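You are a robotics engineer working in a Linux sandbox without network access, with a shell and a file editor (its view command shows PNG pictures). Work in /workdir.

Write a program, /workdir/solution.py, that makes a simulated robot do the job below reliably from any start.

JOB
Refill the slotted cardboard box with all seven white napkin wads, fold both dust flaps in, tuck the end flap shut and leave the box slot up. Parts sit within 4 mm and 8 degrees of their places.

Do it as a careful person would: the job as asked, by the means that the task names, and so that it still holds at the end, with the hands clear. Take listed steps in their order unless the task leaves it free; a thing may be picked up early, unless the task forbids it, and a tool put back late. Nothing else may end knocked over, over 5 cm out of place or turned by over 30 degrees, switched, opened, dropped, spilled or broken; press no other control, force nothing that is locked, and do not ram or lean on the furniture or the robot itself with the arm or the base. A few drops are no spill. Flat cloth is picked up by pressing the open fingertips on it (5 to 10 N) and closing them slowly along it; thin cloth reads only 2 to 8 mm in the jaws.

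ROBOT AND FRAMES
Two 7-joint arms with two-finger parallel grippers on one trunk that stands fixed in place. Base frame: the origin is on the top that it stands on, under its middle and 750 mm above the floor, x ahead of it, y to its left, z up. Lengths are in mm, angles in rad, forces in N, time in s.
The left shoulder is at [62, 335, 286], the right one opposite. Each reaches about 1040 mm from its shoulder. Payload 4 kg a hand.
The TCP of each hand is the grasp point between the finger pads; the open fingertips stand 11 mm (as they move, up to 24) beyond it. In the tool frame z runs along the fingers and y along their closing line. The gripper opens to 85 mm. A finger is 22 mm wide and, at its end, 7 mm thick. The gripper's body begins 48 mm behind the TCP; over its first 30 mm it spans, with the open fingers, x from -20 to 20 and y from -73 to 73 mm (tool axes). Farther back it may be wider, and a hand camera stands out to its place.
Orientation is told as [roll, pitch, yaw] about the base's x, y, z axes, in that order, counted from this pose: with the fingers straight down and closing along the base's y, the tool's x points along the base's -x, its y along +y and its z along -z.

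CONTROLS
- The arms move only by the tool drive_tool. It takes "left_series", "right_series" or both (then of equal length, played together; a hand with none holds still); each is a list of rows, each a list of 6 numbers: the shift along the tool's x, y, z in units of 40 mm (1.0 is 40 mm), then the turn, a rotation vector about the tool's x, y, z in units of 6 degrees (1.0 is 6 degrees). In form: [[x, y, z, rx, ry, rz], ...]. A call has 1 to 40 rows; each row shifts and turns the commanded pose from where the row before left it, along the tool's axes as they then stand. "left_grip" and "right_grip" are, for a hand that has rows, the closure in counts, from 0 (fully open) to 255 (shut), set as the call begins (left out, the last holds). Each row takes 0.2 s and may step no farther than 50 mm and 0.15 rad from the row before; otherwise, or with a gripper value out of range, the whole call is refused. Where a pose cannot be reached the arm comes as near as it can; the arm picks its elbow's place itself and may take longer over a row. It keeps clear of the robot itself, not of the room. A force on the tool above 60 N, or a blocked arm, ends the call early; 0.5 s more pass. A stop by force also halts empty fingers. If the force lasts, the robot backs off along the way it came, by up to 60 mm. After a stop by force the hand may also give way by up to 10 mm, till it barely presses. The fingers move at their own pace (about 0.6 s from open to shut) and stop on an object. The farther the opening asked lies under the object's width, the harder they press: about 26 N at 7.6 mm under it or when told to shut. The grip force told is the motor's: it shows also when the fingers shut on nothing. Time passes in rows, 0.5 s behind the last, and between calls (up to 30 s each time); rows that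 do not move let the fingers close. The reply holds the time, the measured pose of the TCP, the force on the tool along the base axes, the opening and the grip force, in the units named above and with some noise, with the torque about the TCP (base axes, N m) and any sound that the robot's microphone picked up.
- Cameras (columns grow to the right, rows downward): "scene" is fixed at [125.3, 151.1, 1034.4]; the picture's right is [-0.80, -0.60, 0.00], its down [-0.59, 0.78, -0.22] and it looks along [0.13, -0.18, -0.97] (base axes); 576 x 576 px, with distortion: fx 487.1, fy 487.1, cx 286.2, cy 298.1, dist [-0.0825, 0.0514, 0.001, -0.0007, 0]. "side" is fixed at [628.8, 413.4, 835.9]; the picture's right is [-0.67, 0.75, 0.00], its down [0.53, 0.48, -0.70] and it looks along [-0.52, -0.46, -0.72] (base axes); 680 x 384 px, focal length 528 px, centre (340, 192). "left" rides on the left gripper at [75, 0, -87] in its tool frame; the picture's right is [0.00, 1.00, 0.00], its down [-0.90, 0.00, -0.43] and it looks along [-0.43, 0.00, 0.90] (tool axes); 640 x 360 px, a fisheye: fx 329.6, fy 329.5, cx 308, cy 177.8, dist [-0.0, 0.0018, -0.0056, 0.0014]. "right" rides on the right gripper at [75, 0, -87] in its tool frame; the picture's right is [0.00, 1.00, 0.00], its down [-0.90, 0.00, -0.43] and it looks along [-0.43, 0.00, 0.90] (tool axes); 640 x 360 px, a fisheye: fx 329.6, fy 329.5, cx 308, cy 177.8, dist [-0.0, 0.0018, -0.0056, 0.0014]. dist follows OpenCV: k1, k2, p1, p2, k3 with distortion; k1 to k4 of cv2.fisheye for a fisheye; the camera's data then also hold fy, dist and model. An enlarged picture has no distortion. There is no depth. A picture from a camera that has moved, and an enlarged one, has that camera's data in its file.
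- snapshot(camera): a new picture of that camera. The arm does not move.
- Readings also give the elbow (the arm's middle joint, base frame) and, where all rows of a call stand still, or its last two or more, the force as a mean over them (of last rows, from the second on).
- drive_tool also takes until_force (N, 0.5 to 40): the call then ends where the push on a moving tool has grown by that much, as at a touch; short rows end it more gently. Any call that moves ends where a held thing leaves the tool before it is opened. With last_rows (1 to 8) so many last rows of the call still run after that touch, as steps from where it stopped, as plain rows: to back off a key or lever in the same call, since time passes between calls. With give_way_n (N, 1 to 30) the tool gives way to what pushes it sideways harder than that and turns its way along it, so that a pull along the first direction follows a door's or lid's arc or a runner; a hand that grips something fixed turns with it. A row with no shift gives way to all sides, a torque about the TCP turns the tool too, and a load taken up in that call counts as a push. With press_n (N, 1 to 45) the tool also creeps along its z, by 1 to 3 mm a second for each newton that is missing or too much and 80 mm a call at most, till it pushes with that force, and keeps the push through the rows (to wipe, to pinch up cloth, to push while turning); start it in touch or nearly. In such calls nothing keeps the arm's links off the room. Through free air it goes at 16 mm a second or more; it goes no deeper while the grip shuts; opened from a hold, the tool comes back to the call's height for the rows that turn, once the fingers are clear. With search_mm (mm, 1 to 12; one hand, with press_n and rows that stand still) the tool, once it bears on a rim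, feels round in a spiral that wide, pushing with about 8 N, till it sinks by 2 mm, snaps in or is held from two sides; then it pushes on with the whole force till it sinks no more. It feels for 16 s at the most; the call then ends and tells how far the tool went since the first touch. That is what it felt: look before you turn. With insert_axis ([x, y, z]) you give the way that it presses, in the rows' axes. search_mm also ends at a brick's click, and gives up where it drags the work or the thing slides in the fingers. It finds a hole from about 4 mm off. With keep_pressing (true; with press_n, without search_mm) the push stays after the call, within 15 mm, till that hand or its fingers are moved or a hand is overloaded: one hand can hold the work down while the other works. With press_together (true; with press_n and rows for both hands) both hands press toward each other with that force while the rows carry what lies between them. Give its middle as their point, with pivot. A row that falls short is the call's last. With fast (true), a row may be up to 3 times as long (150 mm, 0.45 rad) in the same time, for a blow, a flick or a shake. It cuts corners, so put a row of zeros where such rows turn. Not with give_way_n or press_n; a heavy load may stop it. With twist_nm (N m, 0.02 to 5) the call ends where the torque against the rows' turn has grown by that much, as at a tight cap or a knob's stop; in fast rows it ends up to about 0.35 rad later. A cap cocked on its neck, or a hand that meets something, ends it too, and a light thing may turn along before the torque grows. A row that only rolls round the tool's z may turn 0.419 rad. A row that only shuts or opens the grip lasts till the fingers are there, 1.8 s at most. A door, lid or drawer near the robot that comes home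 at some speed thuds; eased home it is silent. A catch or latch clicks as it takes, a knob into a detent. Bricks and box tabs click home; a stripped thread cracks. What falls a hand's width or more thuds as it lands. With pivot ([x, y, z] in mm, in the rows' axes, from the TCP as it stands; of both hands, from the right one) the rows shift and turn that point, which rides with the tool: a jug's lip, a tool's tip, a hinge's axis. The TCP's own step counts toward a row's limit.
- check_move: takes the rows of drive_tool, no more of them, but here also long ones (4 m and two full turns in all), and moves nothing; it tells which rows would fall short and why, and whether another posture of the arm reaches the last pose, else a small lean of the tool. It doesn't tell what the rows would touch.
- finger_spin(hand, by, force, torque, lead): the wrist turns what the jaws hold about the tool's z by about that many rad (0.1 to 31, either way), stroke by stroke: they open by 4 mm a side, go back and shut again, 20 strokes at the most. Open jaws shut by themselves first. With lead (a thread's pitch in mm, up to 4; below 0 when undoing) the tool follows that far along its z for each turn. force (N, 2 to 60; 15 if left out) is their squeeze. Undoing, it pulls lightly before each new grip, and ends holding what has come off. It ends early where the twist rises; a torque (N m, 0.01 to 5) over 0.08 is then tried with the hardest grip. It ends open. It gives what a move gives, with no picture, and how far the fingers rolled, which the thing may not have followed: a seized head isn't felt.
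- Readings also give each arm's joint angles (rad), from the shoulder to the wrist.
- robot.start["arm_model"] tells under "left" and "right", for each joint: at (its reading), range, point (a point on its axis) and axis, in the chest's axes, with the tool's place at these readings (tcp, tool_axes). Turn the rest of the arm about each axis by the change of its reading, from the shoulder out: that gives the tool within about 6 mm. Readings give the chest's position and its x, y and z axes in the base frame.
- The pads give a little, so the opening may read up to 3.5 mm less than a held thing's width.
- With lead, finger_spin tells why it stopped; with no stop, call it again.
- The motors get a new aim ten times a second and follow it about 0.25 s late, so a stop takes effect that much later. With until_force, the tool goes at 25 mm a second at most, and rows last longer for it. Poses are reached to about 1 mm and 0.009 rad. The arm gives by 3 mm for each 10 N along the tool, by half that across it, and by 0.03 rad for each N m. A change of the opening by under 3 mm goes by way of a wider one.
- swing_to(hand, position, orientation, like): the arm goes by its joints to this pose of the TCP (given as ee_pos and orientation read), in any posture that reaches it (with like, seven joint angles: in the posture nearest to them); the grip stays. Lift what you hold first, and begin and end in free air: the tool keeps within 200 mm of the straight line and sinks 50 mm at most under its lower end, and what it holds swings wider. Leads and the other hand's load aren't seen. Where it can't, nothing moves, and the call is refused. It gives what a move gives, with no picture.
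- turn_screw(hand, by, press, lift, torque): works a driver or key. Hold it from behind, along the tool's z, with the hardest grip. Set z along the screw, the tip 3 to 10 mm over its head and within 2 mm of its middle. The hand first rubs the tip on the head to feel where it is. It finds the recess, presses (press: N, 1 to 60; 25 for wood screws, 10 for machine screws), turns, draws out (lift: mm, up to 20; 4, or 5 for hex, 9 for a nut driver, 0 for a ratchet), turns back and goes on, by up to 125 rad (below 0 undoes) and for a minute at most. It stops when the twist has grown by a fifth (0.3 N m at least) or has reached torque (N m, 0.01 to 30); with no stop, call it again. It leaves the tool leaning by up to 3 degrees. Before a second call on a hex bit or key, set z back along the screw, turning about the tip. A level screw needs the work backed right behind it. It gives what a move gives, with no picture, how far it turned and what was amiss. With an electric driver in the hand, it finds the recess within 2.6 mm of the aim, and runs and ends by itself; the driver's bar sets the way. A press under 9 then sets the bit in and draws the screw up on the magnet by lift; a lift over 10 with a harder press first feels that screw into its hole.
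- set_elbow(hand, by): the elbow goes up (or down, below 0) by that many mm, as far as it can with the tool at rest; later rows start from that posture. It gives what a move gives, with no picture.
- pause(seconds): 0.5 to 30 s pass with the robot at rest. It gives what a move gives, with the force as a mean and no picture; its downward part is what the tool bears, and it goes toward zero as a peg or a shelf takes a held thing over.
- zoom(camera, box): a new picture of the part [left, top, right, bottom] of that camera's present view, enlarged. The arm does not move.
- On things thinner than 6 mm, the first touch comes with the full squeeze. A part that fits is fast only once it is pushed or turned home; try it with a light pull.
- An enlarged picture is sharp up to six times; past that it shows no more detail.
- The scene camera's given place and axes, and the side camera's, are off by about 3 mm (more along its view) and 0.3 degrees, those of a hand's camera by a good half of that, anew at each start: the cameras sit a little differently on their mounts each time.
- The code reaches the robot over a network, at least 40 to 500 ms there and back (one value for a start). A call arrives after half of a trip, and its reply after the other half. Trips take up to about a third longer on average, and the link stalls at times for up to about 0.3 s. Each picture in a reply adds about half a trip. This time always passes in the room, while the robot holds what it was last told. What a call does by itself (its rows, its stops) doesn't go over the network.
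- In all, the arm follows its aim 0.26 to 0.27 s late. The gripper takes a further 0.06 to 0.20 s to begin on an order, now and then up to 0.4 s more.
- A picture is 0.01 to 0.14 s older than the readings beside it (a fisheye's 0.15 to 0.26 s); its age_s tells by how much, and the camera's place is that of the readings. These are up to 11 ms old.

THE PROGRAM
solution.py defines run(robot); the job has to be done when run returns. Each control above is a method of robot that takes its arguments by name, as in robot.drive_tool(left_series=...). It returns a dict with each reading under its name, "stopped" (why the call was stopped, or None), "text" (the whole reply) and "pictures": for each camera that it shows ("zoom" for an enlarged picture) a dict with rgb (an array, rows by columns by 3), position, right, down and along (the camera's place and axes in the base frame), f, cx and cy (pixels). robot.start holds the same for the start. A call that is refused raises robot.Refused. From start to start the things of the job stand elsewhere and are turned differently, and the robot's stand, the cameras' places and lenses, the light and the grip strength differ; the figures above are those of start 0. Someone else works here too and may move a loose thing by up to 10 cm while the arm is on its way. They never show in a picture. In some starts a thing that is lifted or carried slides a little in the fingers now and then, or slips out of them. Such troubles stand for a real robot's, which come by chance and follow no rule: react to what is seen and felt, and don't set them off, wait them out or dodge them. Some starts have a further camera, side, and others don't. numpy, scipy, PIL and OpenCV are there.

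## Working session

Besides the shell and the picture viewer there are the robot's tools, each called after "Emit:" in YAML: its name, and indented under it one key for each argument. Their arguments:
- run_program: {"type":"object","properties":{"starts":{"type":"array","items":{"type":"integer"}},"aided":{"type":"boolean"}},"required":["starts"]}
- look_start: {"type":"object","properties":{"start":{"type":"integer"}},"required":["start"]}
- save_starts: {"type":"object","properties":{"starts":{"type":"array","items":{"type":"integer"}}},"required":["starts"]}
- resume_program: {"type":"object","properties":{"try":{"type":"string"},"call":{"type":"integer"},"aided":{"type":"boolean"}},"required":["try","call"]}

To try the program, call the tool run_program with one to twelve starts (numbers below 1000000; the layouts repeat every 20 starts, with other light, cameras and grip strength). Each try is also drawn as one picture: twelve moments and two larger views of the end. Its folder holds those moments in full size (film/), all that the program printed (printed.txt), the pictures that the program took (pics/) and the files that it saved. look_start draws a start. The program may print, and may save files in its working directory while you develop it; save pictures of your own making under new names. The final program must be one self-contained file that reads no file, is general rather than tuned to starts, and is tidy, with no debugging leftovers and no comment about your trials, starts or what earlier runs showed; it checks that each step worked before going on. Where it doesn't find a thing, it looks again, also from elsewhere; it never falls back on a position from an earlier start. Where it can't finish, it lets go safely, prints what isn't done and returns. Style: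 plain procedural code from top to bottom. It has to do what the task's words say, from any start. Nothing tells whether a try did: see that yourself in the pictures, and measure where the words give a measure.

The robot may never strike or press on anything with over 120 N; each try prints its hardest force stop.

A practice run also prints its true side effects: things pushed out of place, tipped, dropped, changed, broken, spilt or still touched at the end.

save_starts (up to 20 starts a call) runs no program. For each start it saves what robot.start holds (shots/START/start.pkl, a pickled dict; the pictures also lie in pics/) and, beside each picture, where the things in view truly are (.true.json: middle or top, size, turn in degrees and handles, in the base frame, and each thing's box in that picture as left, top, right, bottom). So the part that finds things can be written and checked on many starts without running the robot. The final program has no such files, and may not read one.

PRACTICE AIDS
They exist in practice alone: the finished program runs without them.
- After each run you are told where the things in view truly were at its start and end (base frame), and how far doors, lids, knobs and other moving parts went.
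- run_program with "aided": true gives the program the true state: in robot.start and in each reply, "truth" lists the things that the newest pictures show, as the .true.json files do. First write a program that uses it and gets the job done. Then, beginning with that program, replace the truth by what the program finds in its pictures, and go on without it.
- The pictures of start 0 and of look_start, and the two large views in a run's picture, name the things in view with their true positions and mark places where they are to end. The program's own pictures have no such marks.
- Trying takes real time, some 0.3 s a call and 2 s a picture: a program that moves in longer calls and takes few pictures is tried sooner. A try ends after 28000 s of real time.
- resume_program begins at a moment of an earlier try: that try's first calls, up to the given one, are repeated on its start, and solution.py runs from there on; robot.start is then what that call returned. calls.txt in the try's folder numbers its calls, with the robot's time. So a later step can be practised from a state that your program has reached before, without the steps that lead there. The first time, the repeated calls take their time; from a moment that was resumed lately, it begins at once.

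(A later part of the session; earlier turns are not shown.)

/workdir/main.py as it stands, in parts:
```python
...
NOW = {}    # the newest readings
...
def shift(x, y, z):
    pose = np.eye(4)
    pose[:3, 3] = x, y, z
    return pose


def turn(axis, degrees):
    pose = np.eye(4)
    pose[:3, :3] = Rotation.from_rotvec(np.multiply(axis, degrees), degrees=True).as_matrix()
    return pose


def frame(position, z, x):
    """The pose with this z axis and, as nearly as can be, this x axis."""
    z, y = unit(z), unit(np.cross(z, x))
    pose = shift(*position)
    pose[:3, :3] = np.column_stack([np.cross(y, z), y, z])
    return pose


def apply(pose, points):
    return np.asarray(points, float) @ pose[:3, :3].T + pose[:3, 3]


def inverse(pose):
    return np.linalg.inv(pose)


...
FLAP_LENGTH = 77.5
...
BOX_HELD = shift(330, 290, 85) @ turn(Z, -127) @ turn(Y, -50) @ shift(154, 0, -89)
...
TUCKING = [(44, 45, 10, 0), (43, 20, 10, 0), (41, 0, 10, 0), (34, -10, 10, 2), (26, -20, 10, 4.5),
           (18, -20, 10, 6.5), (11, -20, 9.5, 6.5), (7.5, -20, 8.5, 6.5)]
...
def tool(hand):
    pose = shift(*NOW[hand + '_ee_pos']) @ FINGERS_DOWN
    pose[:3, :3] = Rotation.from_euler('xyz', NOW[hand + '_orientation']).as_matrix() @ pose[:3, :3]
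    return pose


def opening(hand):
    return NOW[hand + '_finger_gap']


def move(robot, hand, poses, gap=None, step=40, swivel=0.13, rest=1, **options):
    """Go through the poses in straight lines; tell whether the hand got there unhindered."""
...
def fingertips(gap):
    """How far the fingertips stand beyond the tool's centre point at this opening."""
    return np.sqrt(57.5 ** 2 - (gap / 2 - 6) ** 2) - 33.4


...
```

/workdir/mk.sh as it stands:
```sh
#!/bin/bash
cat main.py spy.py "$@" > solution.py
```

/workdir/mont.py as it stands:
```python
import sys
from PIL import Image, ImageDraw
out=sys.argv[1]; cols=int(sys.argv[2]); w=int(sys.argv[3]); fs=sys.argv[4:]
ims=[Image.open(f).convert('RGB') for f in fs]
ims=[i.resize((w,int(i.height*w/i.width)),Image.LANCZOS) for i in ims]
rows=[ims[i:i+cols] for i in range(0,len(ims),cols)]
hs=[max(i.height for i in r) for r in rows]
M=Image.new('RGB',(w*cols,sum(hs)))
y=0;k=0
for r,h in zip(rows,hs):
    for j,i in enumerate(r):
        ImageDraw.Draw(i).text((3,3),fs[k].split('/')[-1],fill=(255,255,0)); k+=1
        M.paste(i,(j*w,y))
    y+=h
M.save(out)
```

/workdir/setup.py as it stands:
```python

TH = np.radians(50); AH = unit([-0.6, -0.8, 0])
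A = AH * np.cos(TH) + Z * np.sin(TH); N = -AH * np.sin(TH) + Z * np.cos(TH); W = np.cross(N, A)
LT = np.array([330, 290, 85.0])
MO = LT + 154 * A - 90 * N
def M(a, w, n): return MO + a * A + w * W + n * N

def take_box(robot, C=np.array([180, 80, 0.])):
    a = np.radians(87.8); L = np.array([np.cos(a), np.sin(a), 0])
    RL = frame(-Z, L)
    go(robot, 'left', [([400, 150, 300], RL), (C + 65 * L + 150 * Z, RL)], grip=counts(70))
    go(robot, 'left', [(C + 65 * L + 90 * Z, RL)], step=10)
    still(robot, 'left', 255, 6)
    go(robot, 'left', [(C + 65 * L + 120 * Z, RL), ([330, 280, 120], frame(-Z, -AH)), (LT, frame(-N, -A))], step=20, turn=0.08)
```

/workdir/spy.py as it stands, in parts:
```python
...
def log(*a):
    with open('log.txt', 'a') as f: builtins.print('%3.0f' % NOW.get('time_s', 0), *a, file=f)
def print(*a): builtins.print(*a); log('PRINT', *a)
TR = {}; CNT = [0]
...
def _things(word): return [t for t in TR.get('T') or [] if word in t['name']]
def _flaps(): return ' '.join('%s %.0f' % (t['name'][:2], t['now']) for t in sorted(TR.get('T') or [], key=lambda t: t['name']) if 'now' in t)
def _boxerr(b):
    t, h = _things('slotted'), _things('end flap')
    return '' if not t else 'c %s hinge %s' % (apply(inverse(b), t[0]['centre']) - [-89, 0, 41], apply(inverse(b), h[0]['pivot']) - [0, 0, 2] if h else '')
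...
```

View /workdir/v/f108.png

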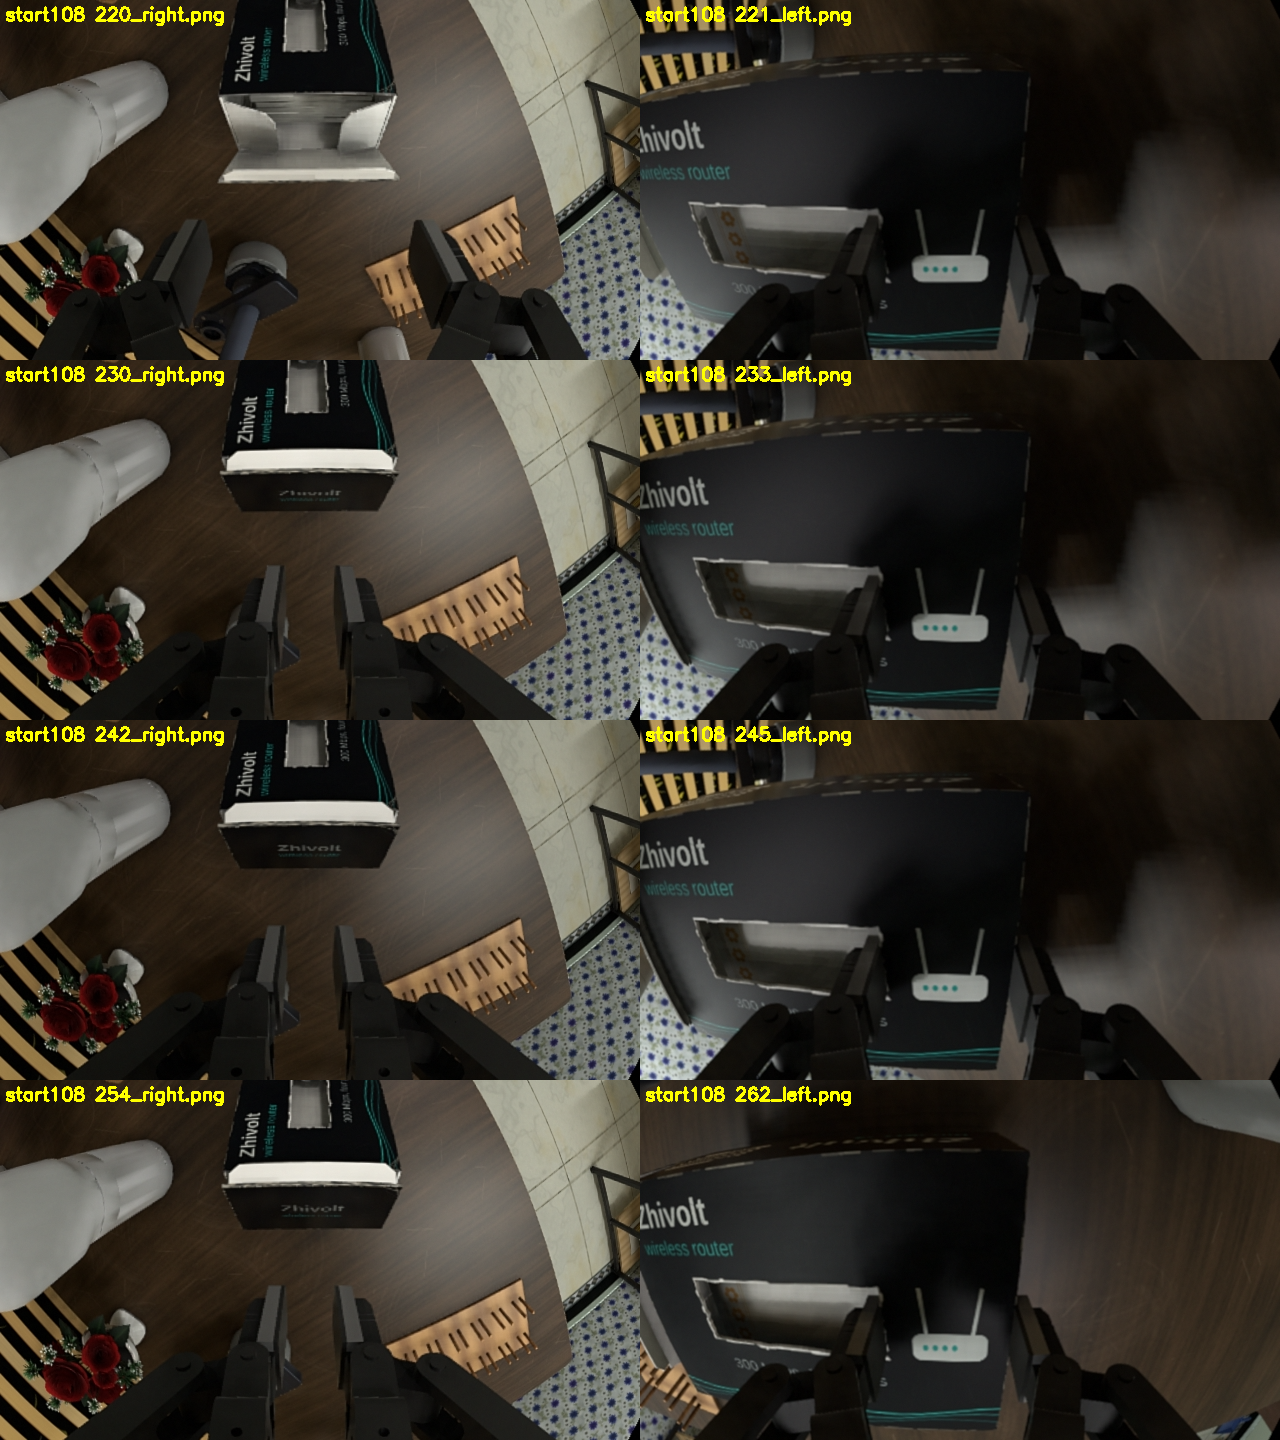

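View /workdir/v/f114.png

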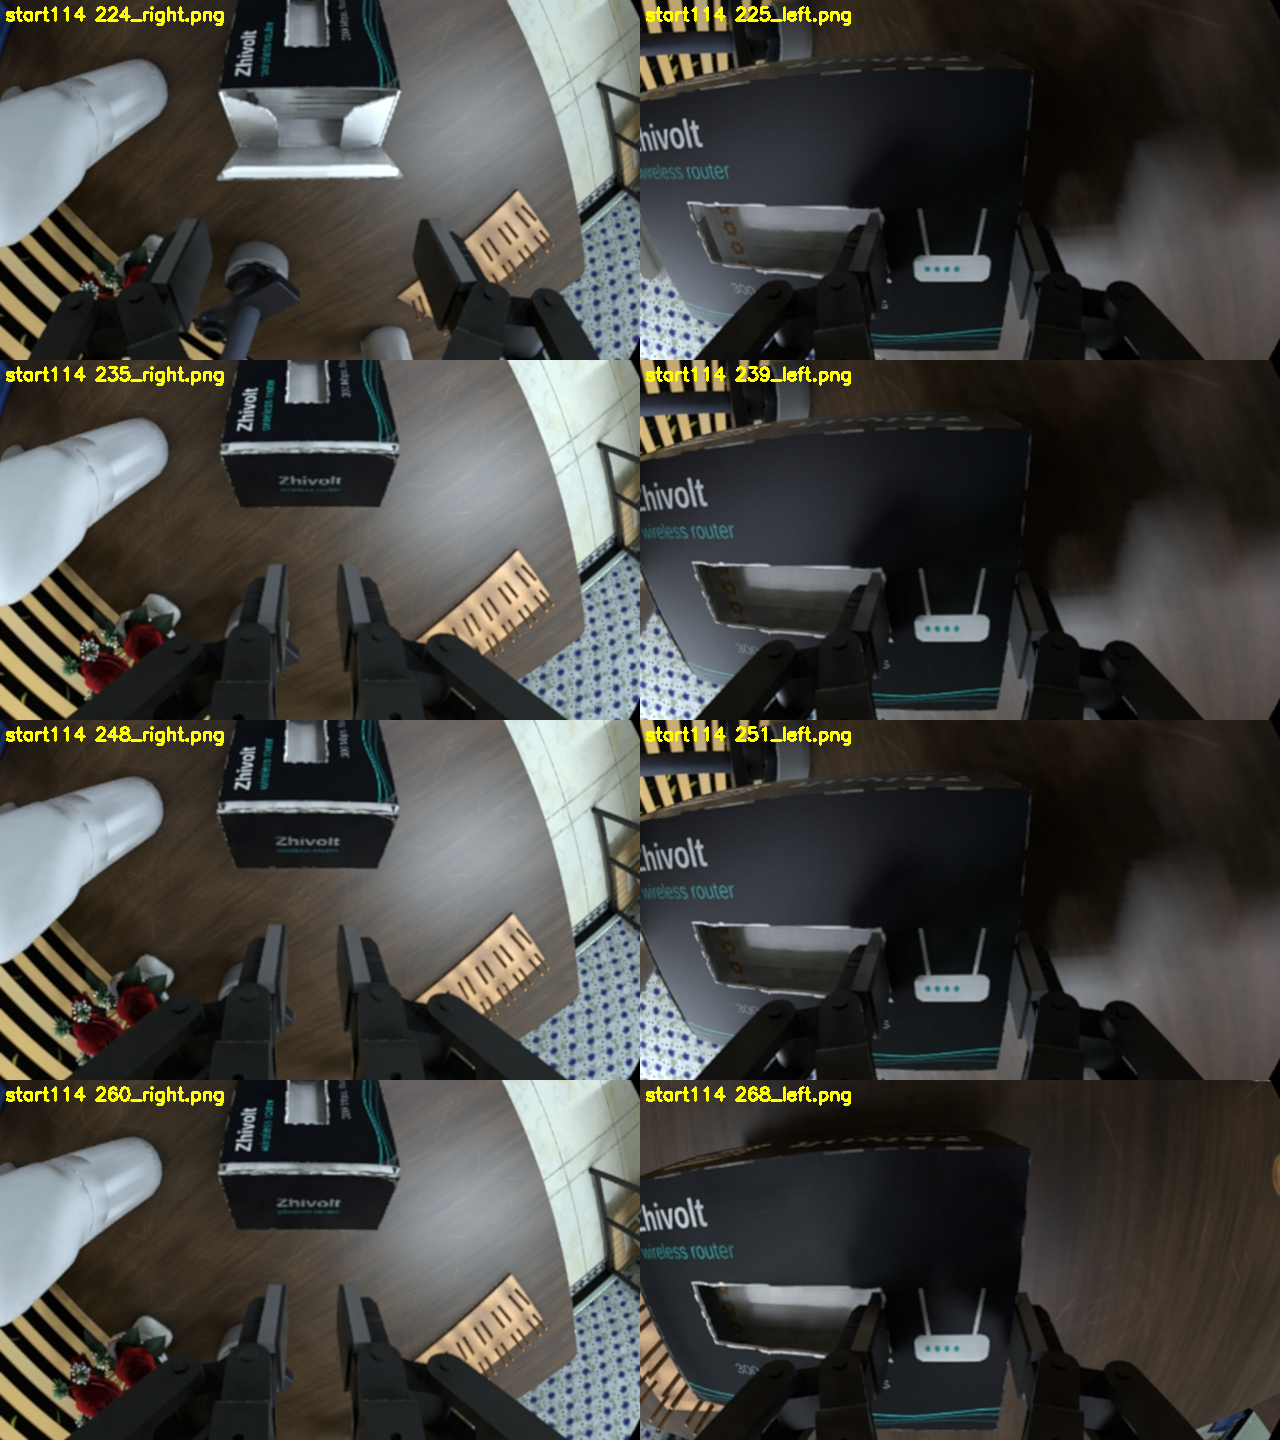

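```bash
cd /workdir && cat spy.py xlog.py lg.sh; cat x11.py | head -40; ls runs | tail -30; cat runs/049_start108/pics/220_right.json
```

```text
# ======================= development harness =======================
import pickle, sys, builtins, traceback
np.set_printoptions(precision=1, suppress=True, linewidth=250)
def log(*a):
    with open('log.txt', 'a') as f: builtins.print('%3.0f' % NOW.get('time_s', 0), *a, file=f)
def print(*a): builtins.print(*a); log('PRINT', *a)
TR = {}; CNT = [0]
def _who():
    names = [f.name for f in traceback.extract_stack() if f.name in globals() and not f.name.startswith('_') and f.name not in ('move', 'must_move', 'look', 'run', 'swing', 'carry_box')]
    return names[-1] if names else 'run'
class _Spy:
    def __init__(s, r): s.r = r; s.start = r.start; s.Refused = r.Refused; TR['T'] = r.start.get('truth')
    def __getattr__(s, name):
        def call(**kw):
            CNT[0] += 1
            try: r = getattr(s.r, name)(**kw)
            except s.r.Refused as e:
                CNT[0] -= 1; log('REFUSED', name, str(e)[:150]); raise
            if r.get('truth'): TR['T'] = r['truth']
            if name in ('snapshot', 'zoom'):
                d = {k: v for k, v in r.items() if k != 'text'}; d['S'] = {k: v for k, v in NOW.items() if k.startswith(('left_', 'right_', 'time'))}
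                d['BOX'] = dict(BOX) if _who() == 'held_box' else {k: v for k, v in BOX.items() if k != 'marks'}; d['MOUNT'] = dict(MOUNT)
                pickle.dump(d, open('d%03d_%s_%s.pkl' % (CNT[0], _who(), kw['camera']), 'wb'))
            else:
                h = kw.get('hand') or ('left' if 'left_series' in kw else 'right')
                x = ' | '.join(l[:110] for l in r['text'].split('\n') if not l.startswith(('left_', 'right_', 'chest', 'time_s', 'truth', 'stopped')) and 'joints allow' not in l and not l.startswith(('hardest', 'stops so far')))
                F = np.array(r[h + '_ft_force'])
                if x and not (x == 'heard: thud' and _who() in ('fold_dust_flaps', 'push_tab_in')) or r['stopped'] or np.linalg.norm(F) > 7 or TR.get('all'):
                    log('#%d' % CNT[0], _who(), h[0], np.array(r[h + '_ee_pos']).round(), 'F', F, 'gap', r[h + '_finger_gap'], np.array(r[h + '_joint angles']) if TR.get('all') or x and 'heard' not in x else '', (r['stopped'] or '')[:110], x)
            return r
        return call
def _things(word): return [t for t in TR.get('T') or [] if word in t['name']]
def _flaps(): return ' '.join('%s %.0f' % (t['name'][:2], t['now']) for t in sorted(TR.get('T') or [], key=lambda t: t['name']) if 'now' in t)
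def _boxerr(b):
    t, h = _things('slotted'), _things('end flap')
    return '' if not t else 'c %s hinge %s' % (apply(inverse(b), t[0]['centre']) - [-89, 0, 41], apply(inverse(b), h[0]['pivot']) - [0, 0, 2] if h else '')
def _waderr(w):
    ts = _things('wad')
    if not ts: return ''
    t = min(ts, key=lambda t: np.linalg.norm(t['centre'] - w[:3, 3]))
    return 'err %s yaw %.1f' % (apply(inverse(w), t['centre']), (t['yaw'] - np.degrees(np.arctan2(w[1, 0], w[0, 0])) + 90) % 180 - 90)
def _wv(w):
    ts = _things('wad')
    return apply(inverse(w), min(ts, key=lambda t: np.linalg.norm(t['centre'] - w[:3, 3]))['centre']) if ts else np.zeros(3)
def _wrap(name, tell):
    if name not in globals(): return
    f = globals()[name]
    def g(*a, **k):
        r = f(*a, **k); s = tell(r, *a)
        if s is not None: log('#%d' % CNT[0], name, s)
        return r
    globals()[name] = g
def _fo(r, *a): TR['c'] = r[1] * 10
_wrap('fit_outline', _fo)
_wrap('measure_box', lambda r, *a: None if r is not None and min(TR['c'][:2]) > 2 and np.sort(TR['c'][:4])[1:].mean() > 3.5 and near(r, a[1], 15, 5) else '%s %s' % ('None' if r is None else _boxerr(r), TR['c']))
_wrap('measure_wad', lambda r, *a: None if r is not None and near(r, a[1], 25, 5) and min(TR['c'][:5]) > 1.5 and np.abs(_wv(r)).max() < 4 else '%s %s' % ('None' if r is None else '%s %s' % (r[:2, 3].round(), _waderr(r)), TR['c']))
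def _tb(r, pic, box, marks):
    if r is None: return 'None'
    D = inverse(box) @ r; rot = Rotation.from_matrix(D[:3, :3]).as_rotvec(degrees=True)
    if np.linalg.norm(D[:3, 3]) > 1.5:
        TR['first'] = 1
        return 'moved %s %s %s gap %s %s %s' % (D[:3, 3], rot, _boxerr(r), opening('left'), NOW['left_grasp_force'], _flaps())
_wrap('track_box', _tb)
_wrap('measure_held_wad', lambda r, *a: None if r is not None and near(r, a[1], 8, 3) and np.abs(_wv(r)).max() < 5 else '%s %s' % ('None' if r is None else 'off %s %.1f %s' % ((inverse(a[1]) @ r)[:2, 3], np.degrees((inverse(a[1]) @ r)[1, 0]), _waderr(r)), ''.join('%d' % np.clip(2 * x, 0, 9) for x in TR['c'])))
_wrap('calibrate_camera', lambda r, *a: str(MOUNT['left']))
_wrap('grip_box', lambda r, *a: _boxerr(r))
_wrap('count_wads', lambda r, *a: TR.setdefault('n', []).append('-' if r is None else '%.1f' % r))
_wrap('put_wad_back', lambda r, *a: 'gap %s' % opening('right'))
_wrap('seam_width', lambda r, *a: '%s %s' % (r, _flaps()))
_wrap('end_flap_angle', lambda r, *a: '%s %s' % (r, _flaps()))
_lg = let_go
def let_go(robot):
    log('FAILED', [f.name for f in traceback.extract_tb(sys.exc_info()[2]) if f.name != 'g'][1:])
    for c in ('left', 'right', 'scene'): robot.snapshot(camera=c)
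    _lg(robot)
_run = run
def run(robot):
    try: (globals().get('experiment') or _run)(_Spy(robot))
    except Exception:
        log('FAILED', [f.name for f in traceback.extract_tb(sys.exc_info()[2])][1:], repr(sys.exc_info()[1])); r = _Spy(robot); r.pause(seconds=2)
        for c in ('left', 'right', 'scene'): r.snapshot(camera=c)
    log('END', _flaps(), *TR.get('n', []))
def _loose(): return [(*np.round(t['centre']).astype(int).tolist(), round(t['yaw']), round(t['tilt'])) for t in _things('wad') if (abs(t['centre'][2] - 61) > 3 or abs(t['tilt'] - 90) > 6) and (t['centre'][1] < 190 or t['centre'][2] < 50)]
_wrap('survey', lambda r, *a: 'standing %d fallen %s true %s' % (len(r[0]), [w[:3, 3].round().tolist() for w in r[1]], _loose()))
_wrap('pinch', lambda r, robot, w, g, gap: None if r and gap < 30 else '%s at %s dir %s gap %s' % (r, g[:3, 3].round(), g[:3, 2], opening('right')))
_wrap('push_wad', lambda r, robot, p: '%s dir %s to %s' % (p[0][:3, 3].round(), p[0][:3, 2], p[-1][:2, 3].round()))
#!/bin/bash
r=$1; shift
for d in $(ls -d runs/${r}_start* | sort -V); do echo == $d; cut -c1-${W:-170} $d/log.txt | grep -v -e calibrate -e grip_box -e 'standing 7 fallen \[\] true \[\]' -e 'heard: thud$' -e 'put_wad_back gap 2' -e 'put_wad_back gap 0' -e 'release_box l.*as much' -e 'measure_held_wad off' -e 'end_flap_angle 4' -e 'seam_width [5-8]' -e 'PRINT The box is filled' | awk '{k=$3 $4 $5 $6 $7 $8 $9 $10; if (c[k]++<1) print}' | head -${N:-45}; done
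def experiment(robot):
    NOW.update(robot.start)
    for c in ('scene', 'right'): robot.snapshot(camera=c)
    log([(t['centre'], t['yaw']) for t in _things('rack')])
043_start56
043_start57
044_start51
044_start52
044_start53
044_start54
045_start52
045_start53
046_start58
046_start59
046_start60
046_start61
046_start62
046_start63
046_start64
046_start65
046_start66
046_start67
047_start62
048_start51
049_start108
049_start109
049_start110
049_start111
049_start112
049_start113
049_start114
049_start115
049_start116
049_start117
{"position": [287.9, 244.9, 426.2], "right": [0.7967, -0.6042, 0.0168], "down": [-0.5509, -0.7145, 0.4314], "along": [-0.2486, -0.3529, -0.9021], "f": 329.6, "cx": 308.0, "cy": 177.8, "fy": 329.5, "dist": [-0.0, 0.0018, -0.0056, 0.0014], "model": "fisheye", "age_s": 0.236}
```

```bash
cd /workdir && ls runs/046_start62/*.pkl | tail -12; grep -h "seam_width\|end_flap_angle" runs/04[0-6]_start*/log.txt | cut -c1-100 | awk '{$1="";$2="";print}' | sort | uniq -c | sort -k2,2 -k3,3n; grep -l "push_tab_in\|tuck_end" x*.py e*.py; cat > x12.py <<'EOF'
_pti = push_tab_in
def push_tab_in(robot, box):
    log('tuck begins', _boxerr(box), _flaps(), Rotation.from_matrix((inverse(BOX_HELD) @ box)[:3, :3]).as_rotvec(degrees=True), (inverse(BOX_HELD) @ box)[:3, 3], 'tab', [apply(inverse(box), t['centre']) for t in _things('tuck')])
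    _pti(robot, box)
EOF
./mk.sh x12.py
```

```text
runs/046_start62/d152_held_box_left.pkl
runs/046_start62/d156_check_grip_left.pkl
runs/046_start62/d161_held_box_left.pkl
runs/046_start62/d162_wad_arrived_left.pkl
runs/046_start62/d164_held_box_left.pkl
runs/046_start62/d178_look_at_mouth_right.pkl
runs/046_start62/d179_held_box_left.pkl
runs/046_start62/d187_look_at_mouth_right.pkl
runs/046_start62/d190_held_box_left.pkl
runs/046_start62/d198_look_at_mouth_right.pkl
runs/046_start62/d202_held_box_left.pkl
runs/046_start62/d207_put_box_back_left.pkl
      1   end_flap_angle 43.0 bo 44 fr 16 re 16 tu 45
      1   end_flap_angle 44.0 bo 43 fr 16 re 16 tu 45
      1   end_flap_angle 44.0 bo 44 fr 16 re 16 tu 45
      1   end_flap_angle 44.0 bo 45 fr 17 re 17 tu 45
      3   end_flap_angle 45.0 bo 44 fr 16 re 16 tu 45
      6   end_flap_angle 45.0 bo 45 fr 17 re 17 tu 45
      2   end_flap_angle 46.0 bo 44 fr 16 re 16 tu 45
      3   end_flap_angle 46.0 bo 45 fr 17 re 17 tu 45
      3   end_flap_angle 47.0 bo 45 fr 17 re 17 tu 45
      3   seam_width 6.5 bo -0 fr 2 re 2 tu 3
     12   seam_width 7.0 bo -0 fr 2 re 2 tu 3
      3   seam_width 7.5 bo -0 fr 2 re 2 tu 3
      1   seam_width 8.0 bo -0 fr 2 re 2 tu 3
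      1   seam_width 9.5 bo -0 fr 2 re 2 tu 3
      1   seam_width 11.0 bo 1 fr 2 re 2 tu 2
x8.py
```

Emit:
run_program:
  starts: [108]
  aided: true

```text
start 108: the program ran to its end; ended at 403 s after 200 calls; force stops 0; side effects: none; picture: runs/050_start108/film.png
truly, at the start (base frame, mm): slotted cardboard box middle [180.0, 80.0, 41.0], turned 88.0 degrees; white napkin wad middle [401.0, -240.0, 61.0], turned 80.0 degrees; white napkin wad middle [360.0, -233.0, 61.0], turned 80.0 degrees; white napkin wad middle [318.0, -226.0, 61.0], turned 80.0 degrees; white napkin wad middle [277.0, -219.0, 61.0], turned 80.0 degrees; white napkin wad middle [235.0, -212.0, 61.0], turned 80.0 degrees; white napkin wad middle [194.0, -205.0, 61.0], turned 80.0 degrees; white napkin wad middle [153.0, -198.0, 61.0], turned 80.0 degrees; front dust flap middle [243.0, -28.0, 39.0], turned to 111.0 degrees (shut 0.0, open 120.0)
truly, at the end (base frame, mm): slotted cardboard box middle [180.0, 82.0, 41.0], turned 88.0 degrees; white napkin wad middle [173.0, 95.0, 6.0], turned -92.0 degrees; white napkin wad middle [174.0, 95.0, 15.0], turned -92.0 degrees; white napkin wad middle [174.0, 95.0, 23.0], turned -92.0 degrees; white napkin wad middle [186.0, 95.0, 31.0], turned -92.0 degrees; white napkin wad middle [190.0, 95.0, 40.0], turned -92.0 degrees; white napkin wad middle [189.0, 95.0, 48.0], turned -92.0 degrees; white napkin wad middle [189.0, 95.0, 57.0], turned -92.0 degrees; tuck tab middle [178.0, 0.0, 79.0], turned to 3.1 degrees (shut 0.0, open 80.0); box end flap middle [178.0, -9.0, 42.0], turned to -0.0 degrees (shut 0.0, open 90.0); front dust flap middle [221.0, -8.0, 39.0], turned to 1.5 degrees (shut 0.0, open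 120.0); rear dust flap middle [134.0, -5.0, 39.0], turned to 1.5 degrees (shut 0.0, open 120.0); wooden peg rack middle [272.0, -217.0, 28.0], turned 81.0 degrees; artificial rose bunch middle [-156.0, 195.0, 129.0], turned 90.0 degrees; flower pot middle [-178.0, 172.0, 40.0], turned 102.0 degrees
truly, parts that move: front dust flap turns from 0 (shut) to 120 (open) degrees: 111 at the start, 1 to 111 on the way, 1.5 at the end; box end flap turns from 0 (shut) to 90 (open) degrees: 61.4 at the start, -0 to 75.1 on the way, -0 at the end; tuck tab turns from 0 (shut) to 80 (open) degrees: 45 at the start, -25.5 to 45 on the way, 3.1 at the end; rear dust flap turns from 0 (shut) to 120 (open) degrees: 111.1 at the start, -1.3 to 111.1 on the way, 1.5 at the end
The box is filled, shut and lies slot up.
```

```bash
cd /workdir && ./lg.sh 050; cat x8.py; cat > x13.py <<'EOF'
def experiment(robot):
    NOW.update(robot.start)
    for c in ('left', 'scene', 'side', 'right'):
        if c == 'side' and 'side' not in robot.start['pictures']: continue
        robot.snapshot(camera=c)
    r = robot.zoom(camera='right', box=[200, 120, 420, 260])
    for t in TR['T']:
        if 'wad' not in t['name']: log(t)
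    log('right', tool('right').round(3).tolist(), opening('right'), NOW['right_joint angles'], NOW['right_ft_force'])
    log('left', tool('left').round(3).tolist(), opening('left'))
EOF
./mk.sh x13.py
```

```text
== runs/050_start108
355 tuck begins c [ 0.3 -1.3  0.4] hinge [ 0.2 -0.4  0.2] bo 45 fr 17 re 17 tu 45 [-0.1 -0.  -0.1] [ 2.  -1.6  0.2] tab [array([54.1, -0. , 64. ])]
402 END bo -0 fr 2 re 2 tu 3 1.0 2.0 3.0 4.0 5.0 6.0 7.0
def _box(): return [(*np.round(t['centre']).astype(int).tolist(), round(t['yaw']), round(t.get('tilt', -1))) for t in _things('slotted')]
def _drop(robot, way, f):
    i = int(f); D = inverse(way[i]) @ way[i + 1]; r = Rotation.from_matrix(D[:3, :3]).as_rotvec(degrees=True)
    carry_box(robot, way[1:i + 1] + [way[i] @ shift(*(f - i) * D[:3, 3]) @ turn(r, f - i)])
    set_fingers(robot, 'left', 75); move(robot, 'left', [tool('left') @ shift(0, 0, -25)]); set_fingers(robot, 'left', 0)
    look(robot, 'scene'); log('DROP %.2f' % f, _box(), np.array(NOW['left_joint angles']), opening('left'), _flaps())

def experiment(robot):
    NOW.update(robot.start)
    rng = np.random.default_rng(int(abs(robot.start['right_ee_pos'][0] * 10 + robot.start['left_ft_force'][0] * 1000)))
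    box = grip_box(robot)
    _drop(robot, [box, box @ shift(-45, 60, 30), BOX_ON_THE_WAY, BOX_HELD], rng.uniform(2, 2.99))
    fill_box(robot); fold_dust_flaps(robot); tuck_end_flap(robot); clear_right_hand(robot)
    for f in (rng.uniform(0.05, 0.6), rng.uniform(0.6, 2)):
        hold_box_up(robot)
        _drop(robot, [BOX_HELD, BOX_ON_THE_WAY, BOX['home'] @ shift(-45, 60, 30)], f)
        put_box_back(robot)
```

Emit:
resume_program:
  try: "runs/049_start108"
  call: 189
  aided: true

```text
start 108: the program ran to its end; ended at 363 s after 4 calls; force stops 0; side effects: napkin box is still touched; picture: runs/051_start108/film.png
truly, at the start (base frame, mm): slotted cardboard box middle [180.0, 80.0, 41.0], turned 88.0 degrees; white napkin wad middle [401.0, -240.0, 61.0], turned 80.0 degrees; white napkin wad middle [360.0, -233.0, 61.0], turned 80.0 degrees; white napkin wad middle [318.0, -226.0, 61.0], turned 80.0 degrees; white napkin wad middle [277.0, -219.0, 61.0], turned 80.0 degrees; white napkin wad middle [235.0, -212.0, 61.0], turned 80.0 degrees; white napkin wad middle [194.0, -205.0, 61.0], turned 80.0 degrees; white napkin wad middle [153.0, -198.0, 61.0], turned 80.0 degrees; front dust flap middle [243.0, -28.0, 39.0], turned to 111.0 degrees (shut 0.0, open 120.0)
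truly, at the end (base frame, mm): slotted cardboard box middle [279.0, 229.0, 105.0], turned 53.0 degrees; white napkin wad middle [261.0, 219.0, 73.0], turned -127.0 degrees; white napkin wad middle [266.0, 224.0, 78.0], turned -127.0 degrees; white napkin wad middle [277.0, 223.0, 84.0], turned -127.0 degrees; white napkin wad middle [285.0, 225.0, 89.0], turned -127.0 degrees; white napkin wad middle [286.0, 233.0, 95.0], turned -127.0 degrees; white napkin wad middle [291.0, 238.0, 100.0], turned -127.0 degrees; white napkin wad middle [294.0, 243.0, 105.0], turned -127.0 degrees; tuck tab middle [234.0, 169.0, 230.0], turned to 44.9 degrees (shut 0.0, open 80.0); box end flap middle [228.0, 161.0, 188.0], turned to 44.7 degrees (shut 0.0, open 90.0); rear dust flap middle [207.0, 206.0, 175.0], turned to 16.6 degrees (shut 0.0, open 120.0); front dust flap middle [278.0, 154.0, 175.0], turned to 16.6 degrees (shut 0.0, open 120.0); artificial rose bunch middle [-156.0, 195.0, 129.0], turned 90.0 degrees
truly, parts that move: front dust flap turns from 0 (shut) to 120 (open) degrees: 111 at the start, 3.4 to 111 on the way, 16.6 at the end; box end flap turns from 0 (shut) to 90 (open) degrees: 61.4 at the start, 44.7 to 75 on the way, 44.7 at the end; tuck tab turns from 0 (shut) to 80 (open) degrees: 45 at the start, 44.9 to 45 on the way, 44.9 at the end; rear dust flap turns from 0 (shut) to 120 (open) degrees: 111.1 at the start, -0.2 to 111.1 on the way, 16.6 at the end
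```

```bash
cd /workdir && cat runs/051_start108/log.txt | cut -c1-700; ls runs/051_start108/pics | tail
```

```text
363 {'name': 'slotted cardboard box', 'centre': [279.0, 229.0, 105.0], 'size': [178.0, 128.0, 82.0], 'yaw': 53.0, 'tilt': 50, 'foot_top_z': [10.0, 200.0]}
363 {'name': 'tuck tab', 'centre': [234.0, 169.0, 230.0], 'moves': 'turns', 'axis': [0.8, -0.6, 0.0], 'pivot': [231.0, 165.0, 225.0], 'now': 44.9, 'shut_open': [0.0, 80.0]}
363 {'name': 'box end flap', 'centre': [228.0, 161.0, 188.0], 'handles': [[230.0, 164.0, 225.0]], 'moves': 'turns', 'axis': [0.8, -0.6, 0.0], 'pivot': [227.0, 159.0, 149.0], 'now': 44.7, 'shut_open': [0.0, 90.0]}
363 {'name': 'rear dust flap', 'centre': [207.0, 206.0, 175.0], 'handles': [[219.0, 196.0, 180.0]], 'moves': 'turns', 'axis': [-0.46, -0.62, -0.64], 'pivot': [196.0, 220.0, 173.0], 'now': 16.6, 'shut_open': [0.0, 120.0]}
363 {'name': 'front dust flap', 'centre': [278.0, 154.0, 175.0], 'handles': [[265.0, 161.0, 180.0]], 'moves': 'turns', 'axis': [0.46, 0.62, 0.64], 'pivot': [295.0, 146.0, 173.0], 'now': 16.6, 'shut_open': [0.0, 120.0]}
363 {'name': 'artificial rose bunch', 'centre': [-156.0, 195.0, 129.0], 'size': [152.0, 176.0, 200.0], 'yaw': 90.0, 'tilt': 2, 'foot_top_z': [25.0, 233.0]}
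363 right [[0.799, -0.57, 0.193, 222.9], [-0.602, -0.761, 0.242, 157.5], [0.009, -0.309, -0.951, 258.0], [0.0, 0.0, 0.0, 1.0]] 19.8 [0.649, 0.543, -1.045, 1.639, -2.374, -1.065, 0.592] [0.2, -0.1, -0.1]
363 left [[-0.805, 0.386, -0.45, 328.0], [0.593, 0.515, -0.619, 292.3], [-0.007, -0.765, -0.644, 87.8], [0.0, 0.0, 0.0, 1.0]] 47.8
363 END bo 45 fr 17 re 17 tu 45
225_left.json
225_left.png
226_scene.json
226_scene.png
227_right.json
227_right.png
228_zoom.json
228_zoom.png
```

View /workdir/runs/051_start108/pics/228_zoom.png

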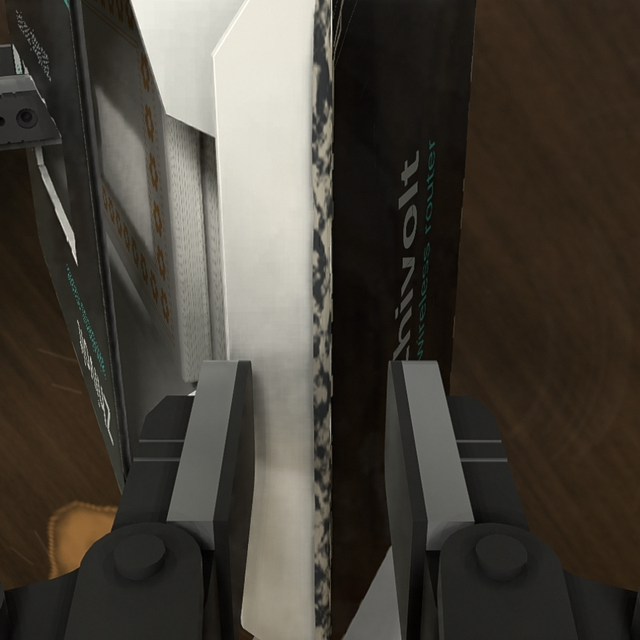

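```bash
cd /workdir && cat > /tmp/g.py <<'EOF'
import sys; sys.path.insert(0,'/workdir')
from main import *
np.set_printoptions(precision=2, suppress=True, linewidth=200)
T=np.array([[0.799, -0.57, 0.193, 222.9], [-0.602, -0.761, 0.242, 157.5], [0.009, -0.309, -0.951, 258.0], [0.0, 0.0, 0.0, 1.0]])
T=frame(T[:3,3],T[:3,2],T[:3,0])
def finger(box,point, back=0):
    return box @ shift(*point) @ turn(Y, -22) @ frame((fingertips(20) + back, 0, -10), -X, Y)
way = [apply(shift(0, 0, 2) @ turn(Y, flap) @ shift(0, 0, FLAP_LENGTH - deep) @ turn(Y, tab), (-out, 0, 0)) for flap, tab, out, deep in TUCKING]
print(np.array(way))
box=T@inverse(finger(np.eye(4),way[0],6))
for n,p in [('c',(279,229,105)),('hinge',(227,159,149)),('tabpiv',(231,165,225)),('tabc',(234,169,230))]:
    print(n,apply(inverse(box),p))
print(inverse(BOX_HELD)@box)
EOF
python3 /tmp/g.py; sed -n 175,197p runs/049_start108/calls.txt | tr '\n' ';'; ls runs/049_start108
```

```text
[[53.66  0.   67.75]
 [48.31  0.   67.59]
 [43.3   0.   67.05]
 [33.08  0.   68.66]
 [22.06  0.   68.66]
 [11.95  0.   69.18]
 [ 4.16  0.   70.21]
 [ 0.97  0.   70.55]]
c [-90.42   0.41  40.88]
hinge [-0.65  1.4   2.4 ]
tabpiv [52.92  1.66 56.79]
tabc [53.53  1.69 63.83]
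[[ 1.    0.01  0.    2.77]
 [-0.01  1.   -0.01 -4.81]
 [-0.    0.01  1.    0.1 ]
 [ 0.    0.    0.    1.  ]]
175 332.8 s drive_tool;176 335.5 s drive_tool;177 338.7 s drive_tool;178 342.9 s drive_tool;179 345.6 s drive_tool;180 347.0 s drive_tool;181 349.4 s drive_tool;182 351.5 s drive_tool;183 353.3 s drive_tool;184 355.3 s drive_tool;185 357.0 s drive_tool;186 357.1 s snapshot;187 357.2 s snapshot;188 360.8 s drive_tool;189 363.0 s drive_tool;190 370.7 s drive_tool;191 372.3 s drive_tool;192 374.5 s drive_tool;193 376.9 s drive_tool;194 380.5 s drive_tool;195 380.5 s snapshot;196 381.9 s drive_tool;197 386.3 s drive_tool;calls.txt
film
film.png
pics
printed.txt
solution.py
```

```bash
cd /workdir && cat > x14.py <<'EOF'
def _finger(box, point, back=0):
    return box @ shift(*point) @ turn(Y, -22) @ frame((fingertips(20) + back, 0, -10), -X, Y)
def _way(T): return [apply(shift(0, 0, 2) @ turn(Y, flap) @ shift(0, 0, FLAP_LENGTH - deep) @ turn(Y, tab), (-out, 0, 0)) for flap, tab, out, deep in T]
OLD = [(44, 45, 10, 0), (43, 20, 10, 0), (41, 0, 10, 0), (34, -10, 10, 2), (26, -20, 10, 4.5),
           (18, -20, 10, 6.5), (11, -20, 9.5, 6.5), (7.5, -20, 8.5, 6.5)]
def _state(robot, box, tag):
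    robot.zoom(camera='right', box=[200, 120, 420, 260])
    t = _things('tuck')
    tip = apply(inverse(box), (tool('right') @ inverse(_finger(np.eye(4), (0, 0, 0))))[:3, 3])
    log(tag, 'tip', tip, _flaps(), 'tab pivot', apply(inverse(box), t[0]['pivot']) if t else '', NOW['right_ft_force'], 'gap', opening('right'))
def experiment(robot):
    NOW.update(robot.start)
    way = _way(OLD)
    box = tool('right') @ inverse(_finger(np.eye(4), way[0], 6))
    pts = [way[0], (way[0] + way[1]) / 2, way[1], (way[1] + way[2]) / 2] + way[2:]
    for p in pts:
        move(robot, 'right', [_finger(box, p)], step=2, rest=1)
        _state(robot, box, str(p))
EOF
./mk.sh x14.py
```

```text
(no output)
```

Emit:
resume_program:
  try: "runs/049_start108"
  call: 189
  aided: true

```text
start 108: the program ran to its end; ended at 378 s after 20 calls; force stops 0; side effects: napkin box is still touched; napkin box lid is still touched; napkin box tuck is still touched; picture: runs/052_start108/film.png
truly, at the start (base frame, mm): slotted cardboard box middle [180.0, 80.0, 41.0], turned 88.0 degrees; white napkin wad middle [401.0, -240.0, 61.0], turned 80.0 degrees; white napkin wad middle [360.0, -233.0, 61.0], turned 80.0 degrees; white napkin wad middle [318.0, -226.0, 61.0], turned 80.0 degrees; white napkin wad middle [277.0, -219.0, 61.0], turned 80.0 degrees; white napkin wad middle [235.0, -212.0, 61.0], turned 80.0 degrees; white napkin wad middle [194.0, -205.0, 61.0], turned 80.0 degrees; white napkin wad middle [153.0, -198.0, 61.0], turned 80.0 degrees; front dust flap middle [243.0, -28.0, 39.0], turned to 111.0 degrees (shut 0.0, open 120.0)
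truly, at the end (base frame, mm): slotted cardboard box middle [278.0, 228.0, 100.0], turned 53.0 degrees; white napkin wad middle [261.0, 220.0, 67.0], turned -127.0 degrees; white napkin wad middle [265.0, 224.0, 72.0], turned -127.0 degrees; white napkin wad middle [277.0, 223.0, 78.0], turned -127.0 degrees; white napkin wad middle [285.0, 225.0, 84.0], turned -127.0 degrees; white napkin wad middle [285.0, 232.0, 90.0], turned -127.0 degrees; white napkin wad middle [290.0, 237.0, 95.0], turned -127.0 degrees; white napkin wad middle [293.0, 242.0, 101.0], turned -127.0 degrees; tuck tab middle [260.0, 204.0, 194.0], turned to 30.3 degrees (shut 0.0, open 80.0); box end flap middle [240.0, 177.0, 169.0], turned to 4.6 degrees (shut 0.0, open 90.0); rear dust flap middle [207.0, 205.0, 164.0], turned to 2.9 degrees (shut 0.0, open 120.0); front dust flap middle [276.0, 152.0, 164.0], turned to 2.9 degrees (shut 0.0, open 120.0); artificial rose bunch middle [-156.0, 195.0, 129.0], turned 90.0 degrees
truly, parts that move: front dust flap turns from 0 (shut) to 120 (open) degrees: 111 at the start, 2.9 to 111 on the way, 2.9 at the end; tuck tab turns from 0 (shut) to 80 (open) degrees: 44.9 at the start, 21.4 to 44.9 on the way, 30.3 at the end; box end flap turns from 0 (shut) to 90 (open) degrees: 44.7 at the start, 4.6 to 44.7 on the way, 4.6 at the end; rear dust flap turns from 0 (shut) to 120 (open) degrees: 16.6 at the start, 2.9 to 16.6 on the way, 2.9 at the end
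```

```bash
cd /workdir && cat runs/052_start108/log.txt | cut -c1-200; python3 mont.py v/m.png 5 320 runs/052_start108/pics/*zoom.png
```

```text
364 [53.7  0.  67.7] tip [53.1  0.6 66.2] bo 44 fr 16 re 16 tu 37 tab pivot [52.9  1.7 56.8] [-1.0, 0.1, -1.1] gap 19.8
366 [51.   0.  67.7] tip [51.4 -0.5 67.5] bo 42 fr 15 re 15 tu 38 tab pivot [51.1  2.1 58.9] [0.1, -1.2, 0.2] gap 19.8
367 [48.3  0.  67.6] tip [48.2  0.4 67.8] bo 39 fr 14 re 14 tu 39 tab pivot [48.   1.8 61.1] [0.2, 0.3, 0.2] gap 19.8
368 [45.8  0.  67.3] tip [45.7  0.2 67.3] bo 37 fr 13 re 13 tu 37 tab pivot [45.5  2.2 62.6] [-0.1, -0.8, 0.3] gap 19.8
369 [43.3  0.  67.1] tip [44.2  0.1 67.5] bo 35 fr 12 re 12 tu 41 tab pivot [43.1  2.  65.3] [-0.9, 0.2, -0.7] gap 19.8
371 [33.1  0.  68.7] tip [33.5  0.5 68.8] bo 27 fr 9 re 9 tu 28 tab pivot [34.3  2.4 68.1] [0.4, 0.7, 3.2] gap 20.2
373 [22.1  0.  68.7] tip [22.4 -0.  69.7] bo 19 fr 7 re 7 tu 22 tab pivot [23.5  1.9 68.5] [0.4, 2.0, 4.8] gap 20.2
376 [11.9  0.  69.2] tip [12.2 -0.  70.3] bo 12 fr 5 re 5 tu 21 tab pivot [13.6  1.4 69.5] [2.0, 2.1, 3.0] gap 20.7
377 [ 4.2  0.  70.2] tip [ 3.1 -0.3 70.7] bo 5 fr 3 re 3 tu 27 tab pivot [ 4.9  1.5 70.5] [1.7, 1.5, 4.6] gap 20.7
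378 [ 1.   0.  70.6] tip [ 1.9 -0.4 70. ] bo 5 fr 3 re 3 tu 30 tab pivot [ 4.1  1.5 69.9] [0.8, 1.1, 4.9] gap 20.5
378 END bo 5 fr 3 re 3 tu 30
```

View /workdir/v/m.png

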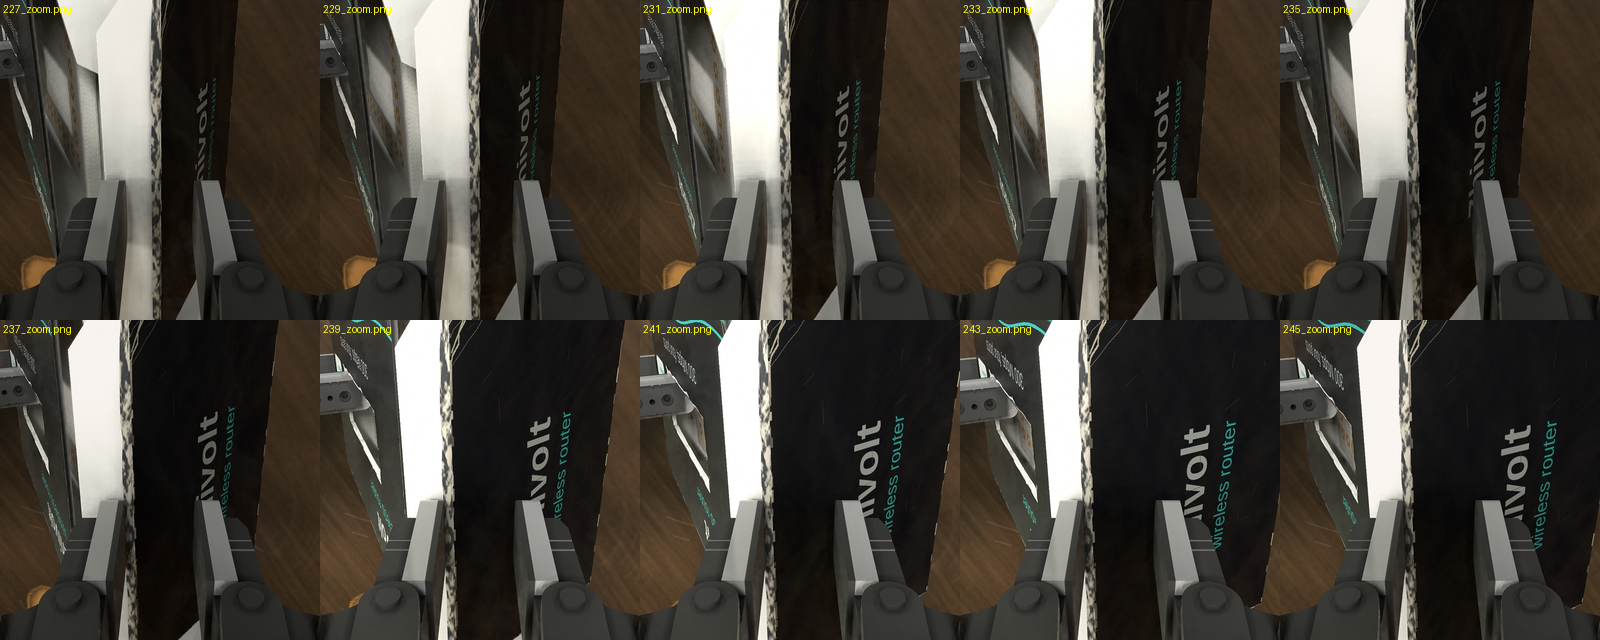

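```bash
cd /workdir && grep -l -i "tuck\|tab" e*.py a*.py t*.py lib.py setup.py 2>/dev/null; for d in runs/0[01]*; do f=$d/printed.txt; n=$(grep -c -i "tab\|tuck" $f 2>/dev/null); [ "$n" -gt 5 ] && echo $d $n; done 2>/dev/null | head -40
```

```text
e9.py
a1.py
t11.py
t12.py
t13.py
t17.py
t23.py
t27.py
t30.py
t7.py
runs/003_start1 20
runs/005_start1 15
```

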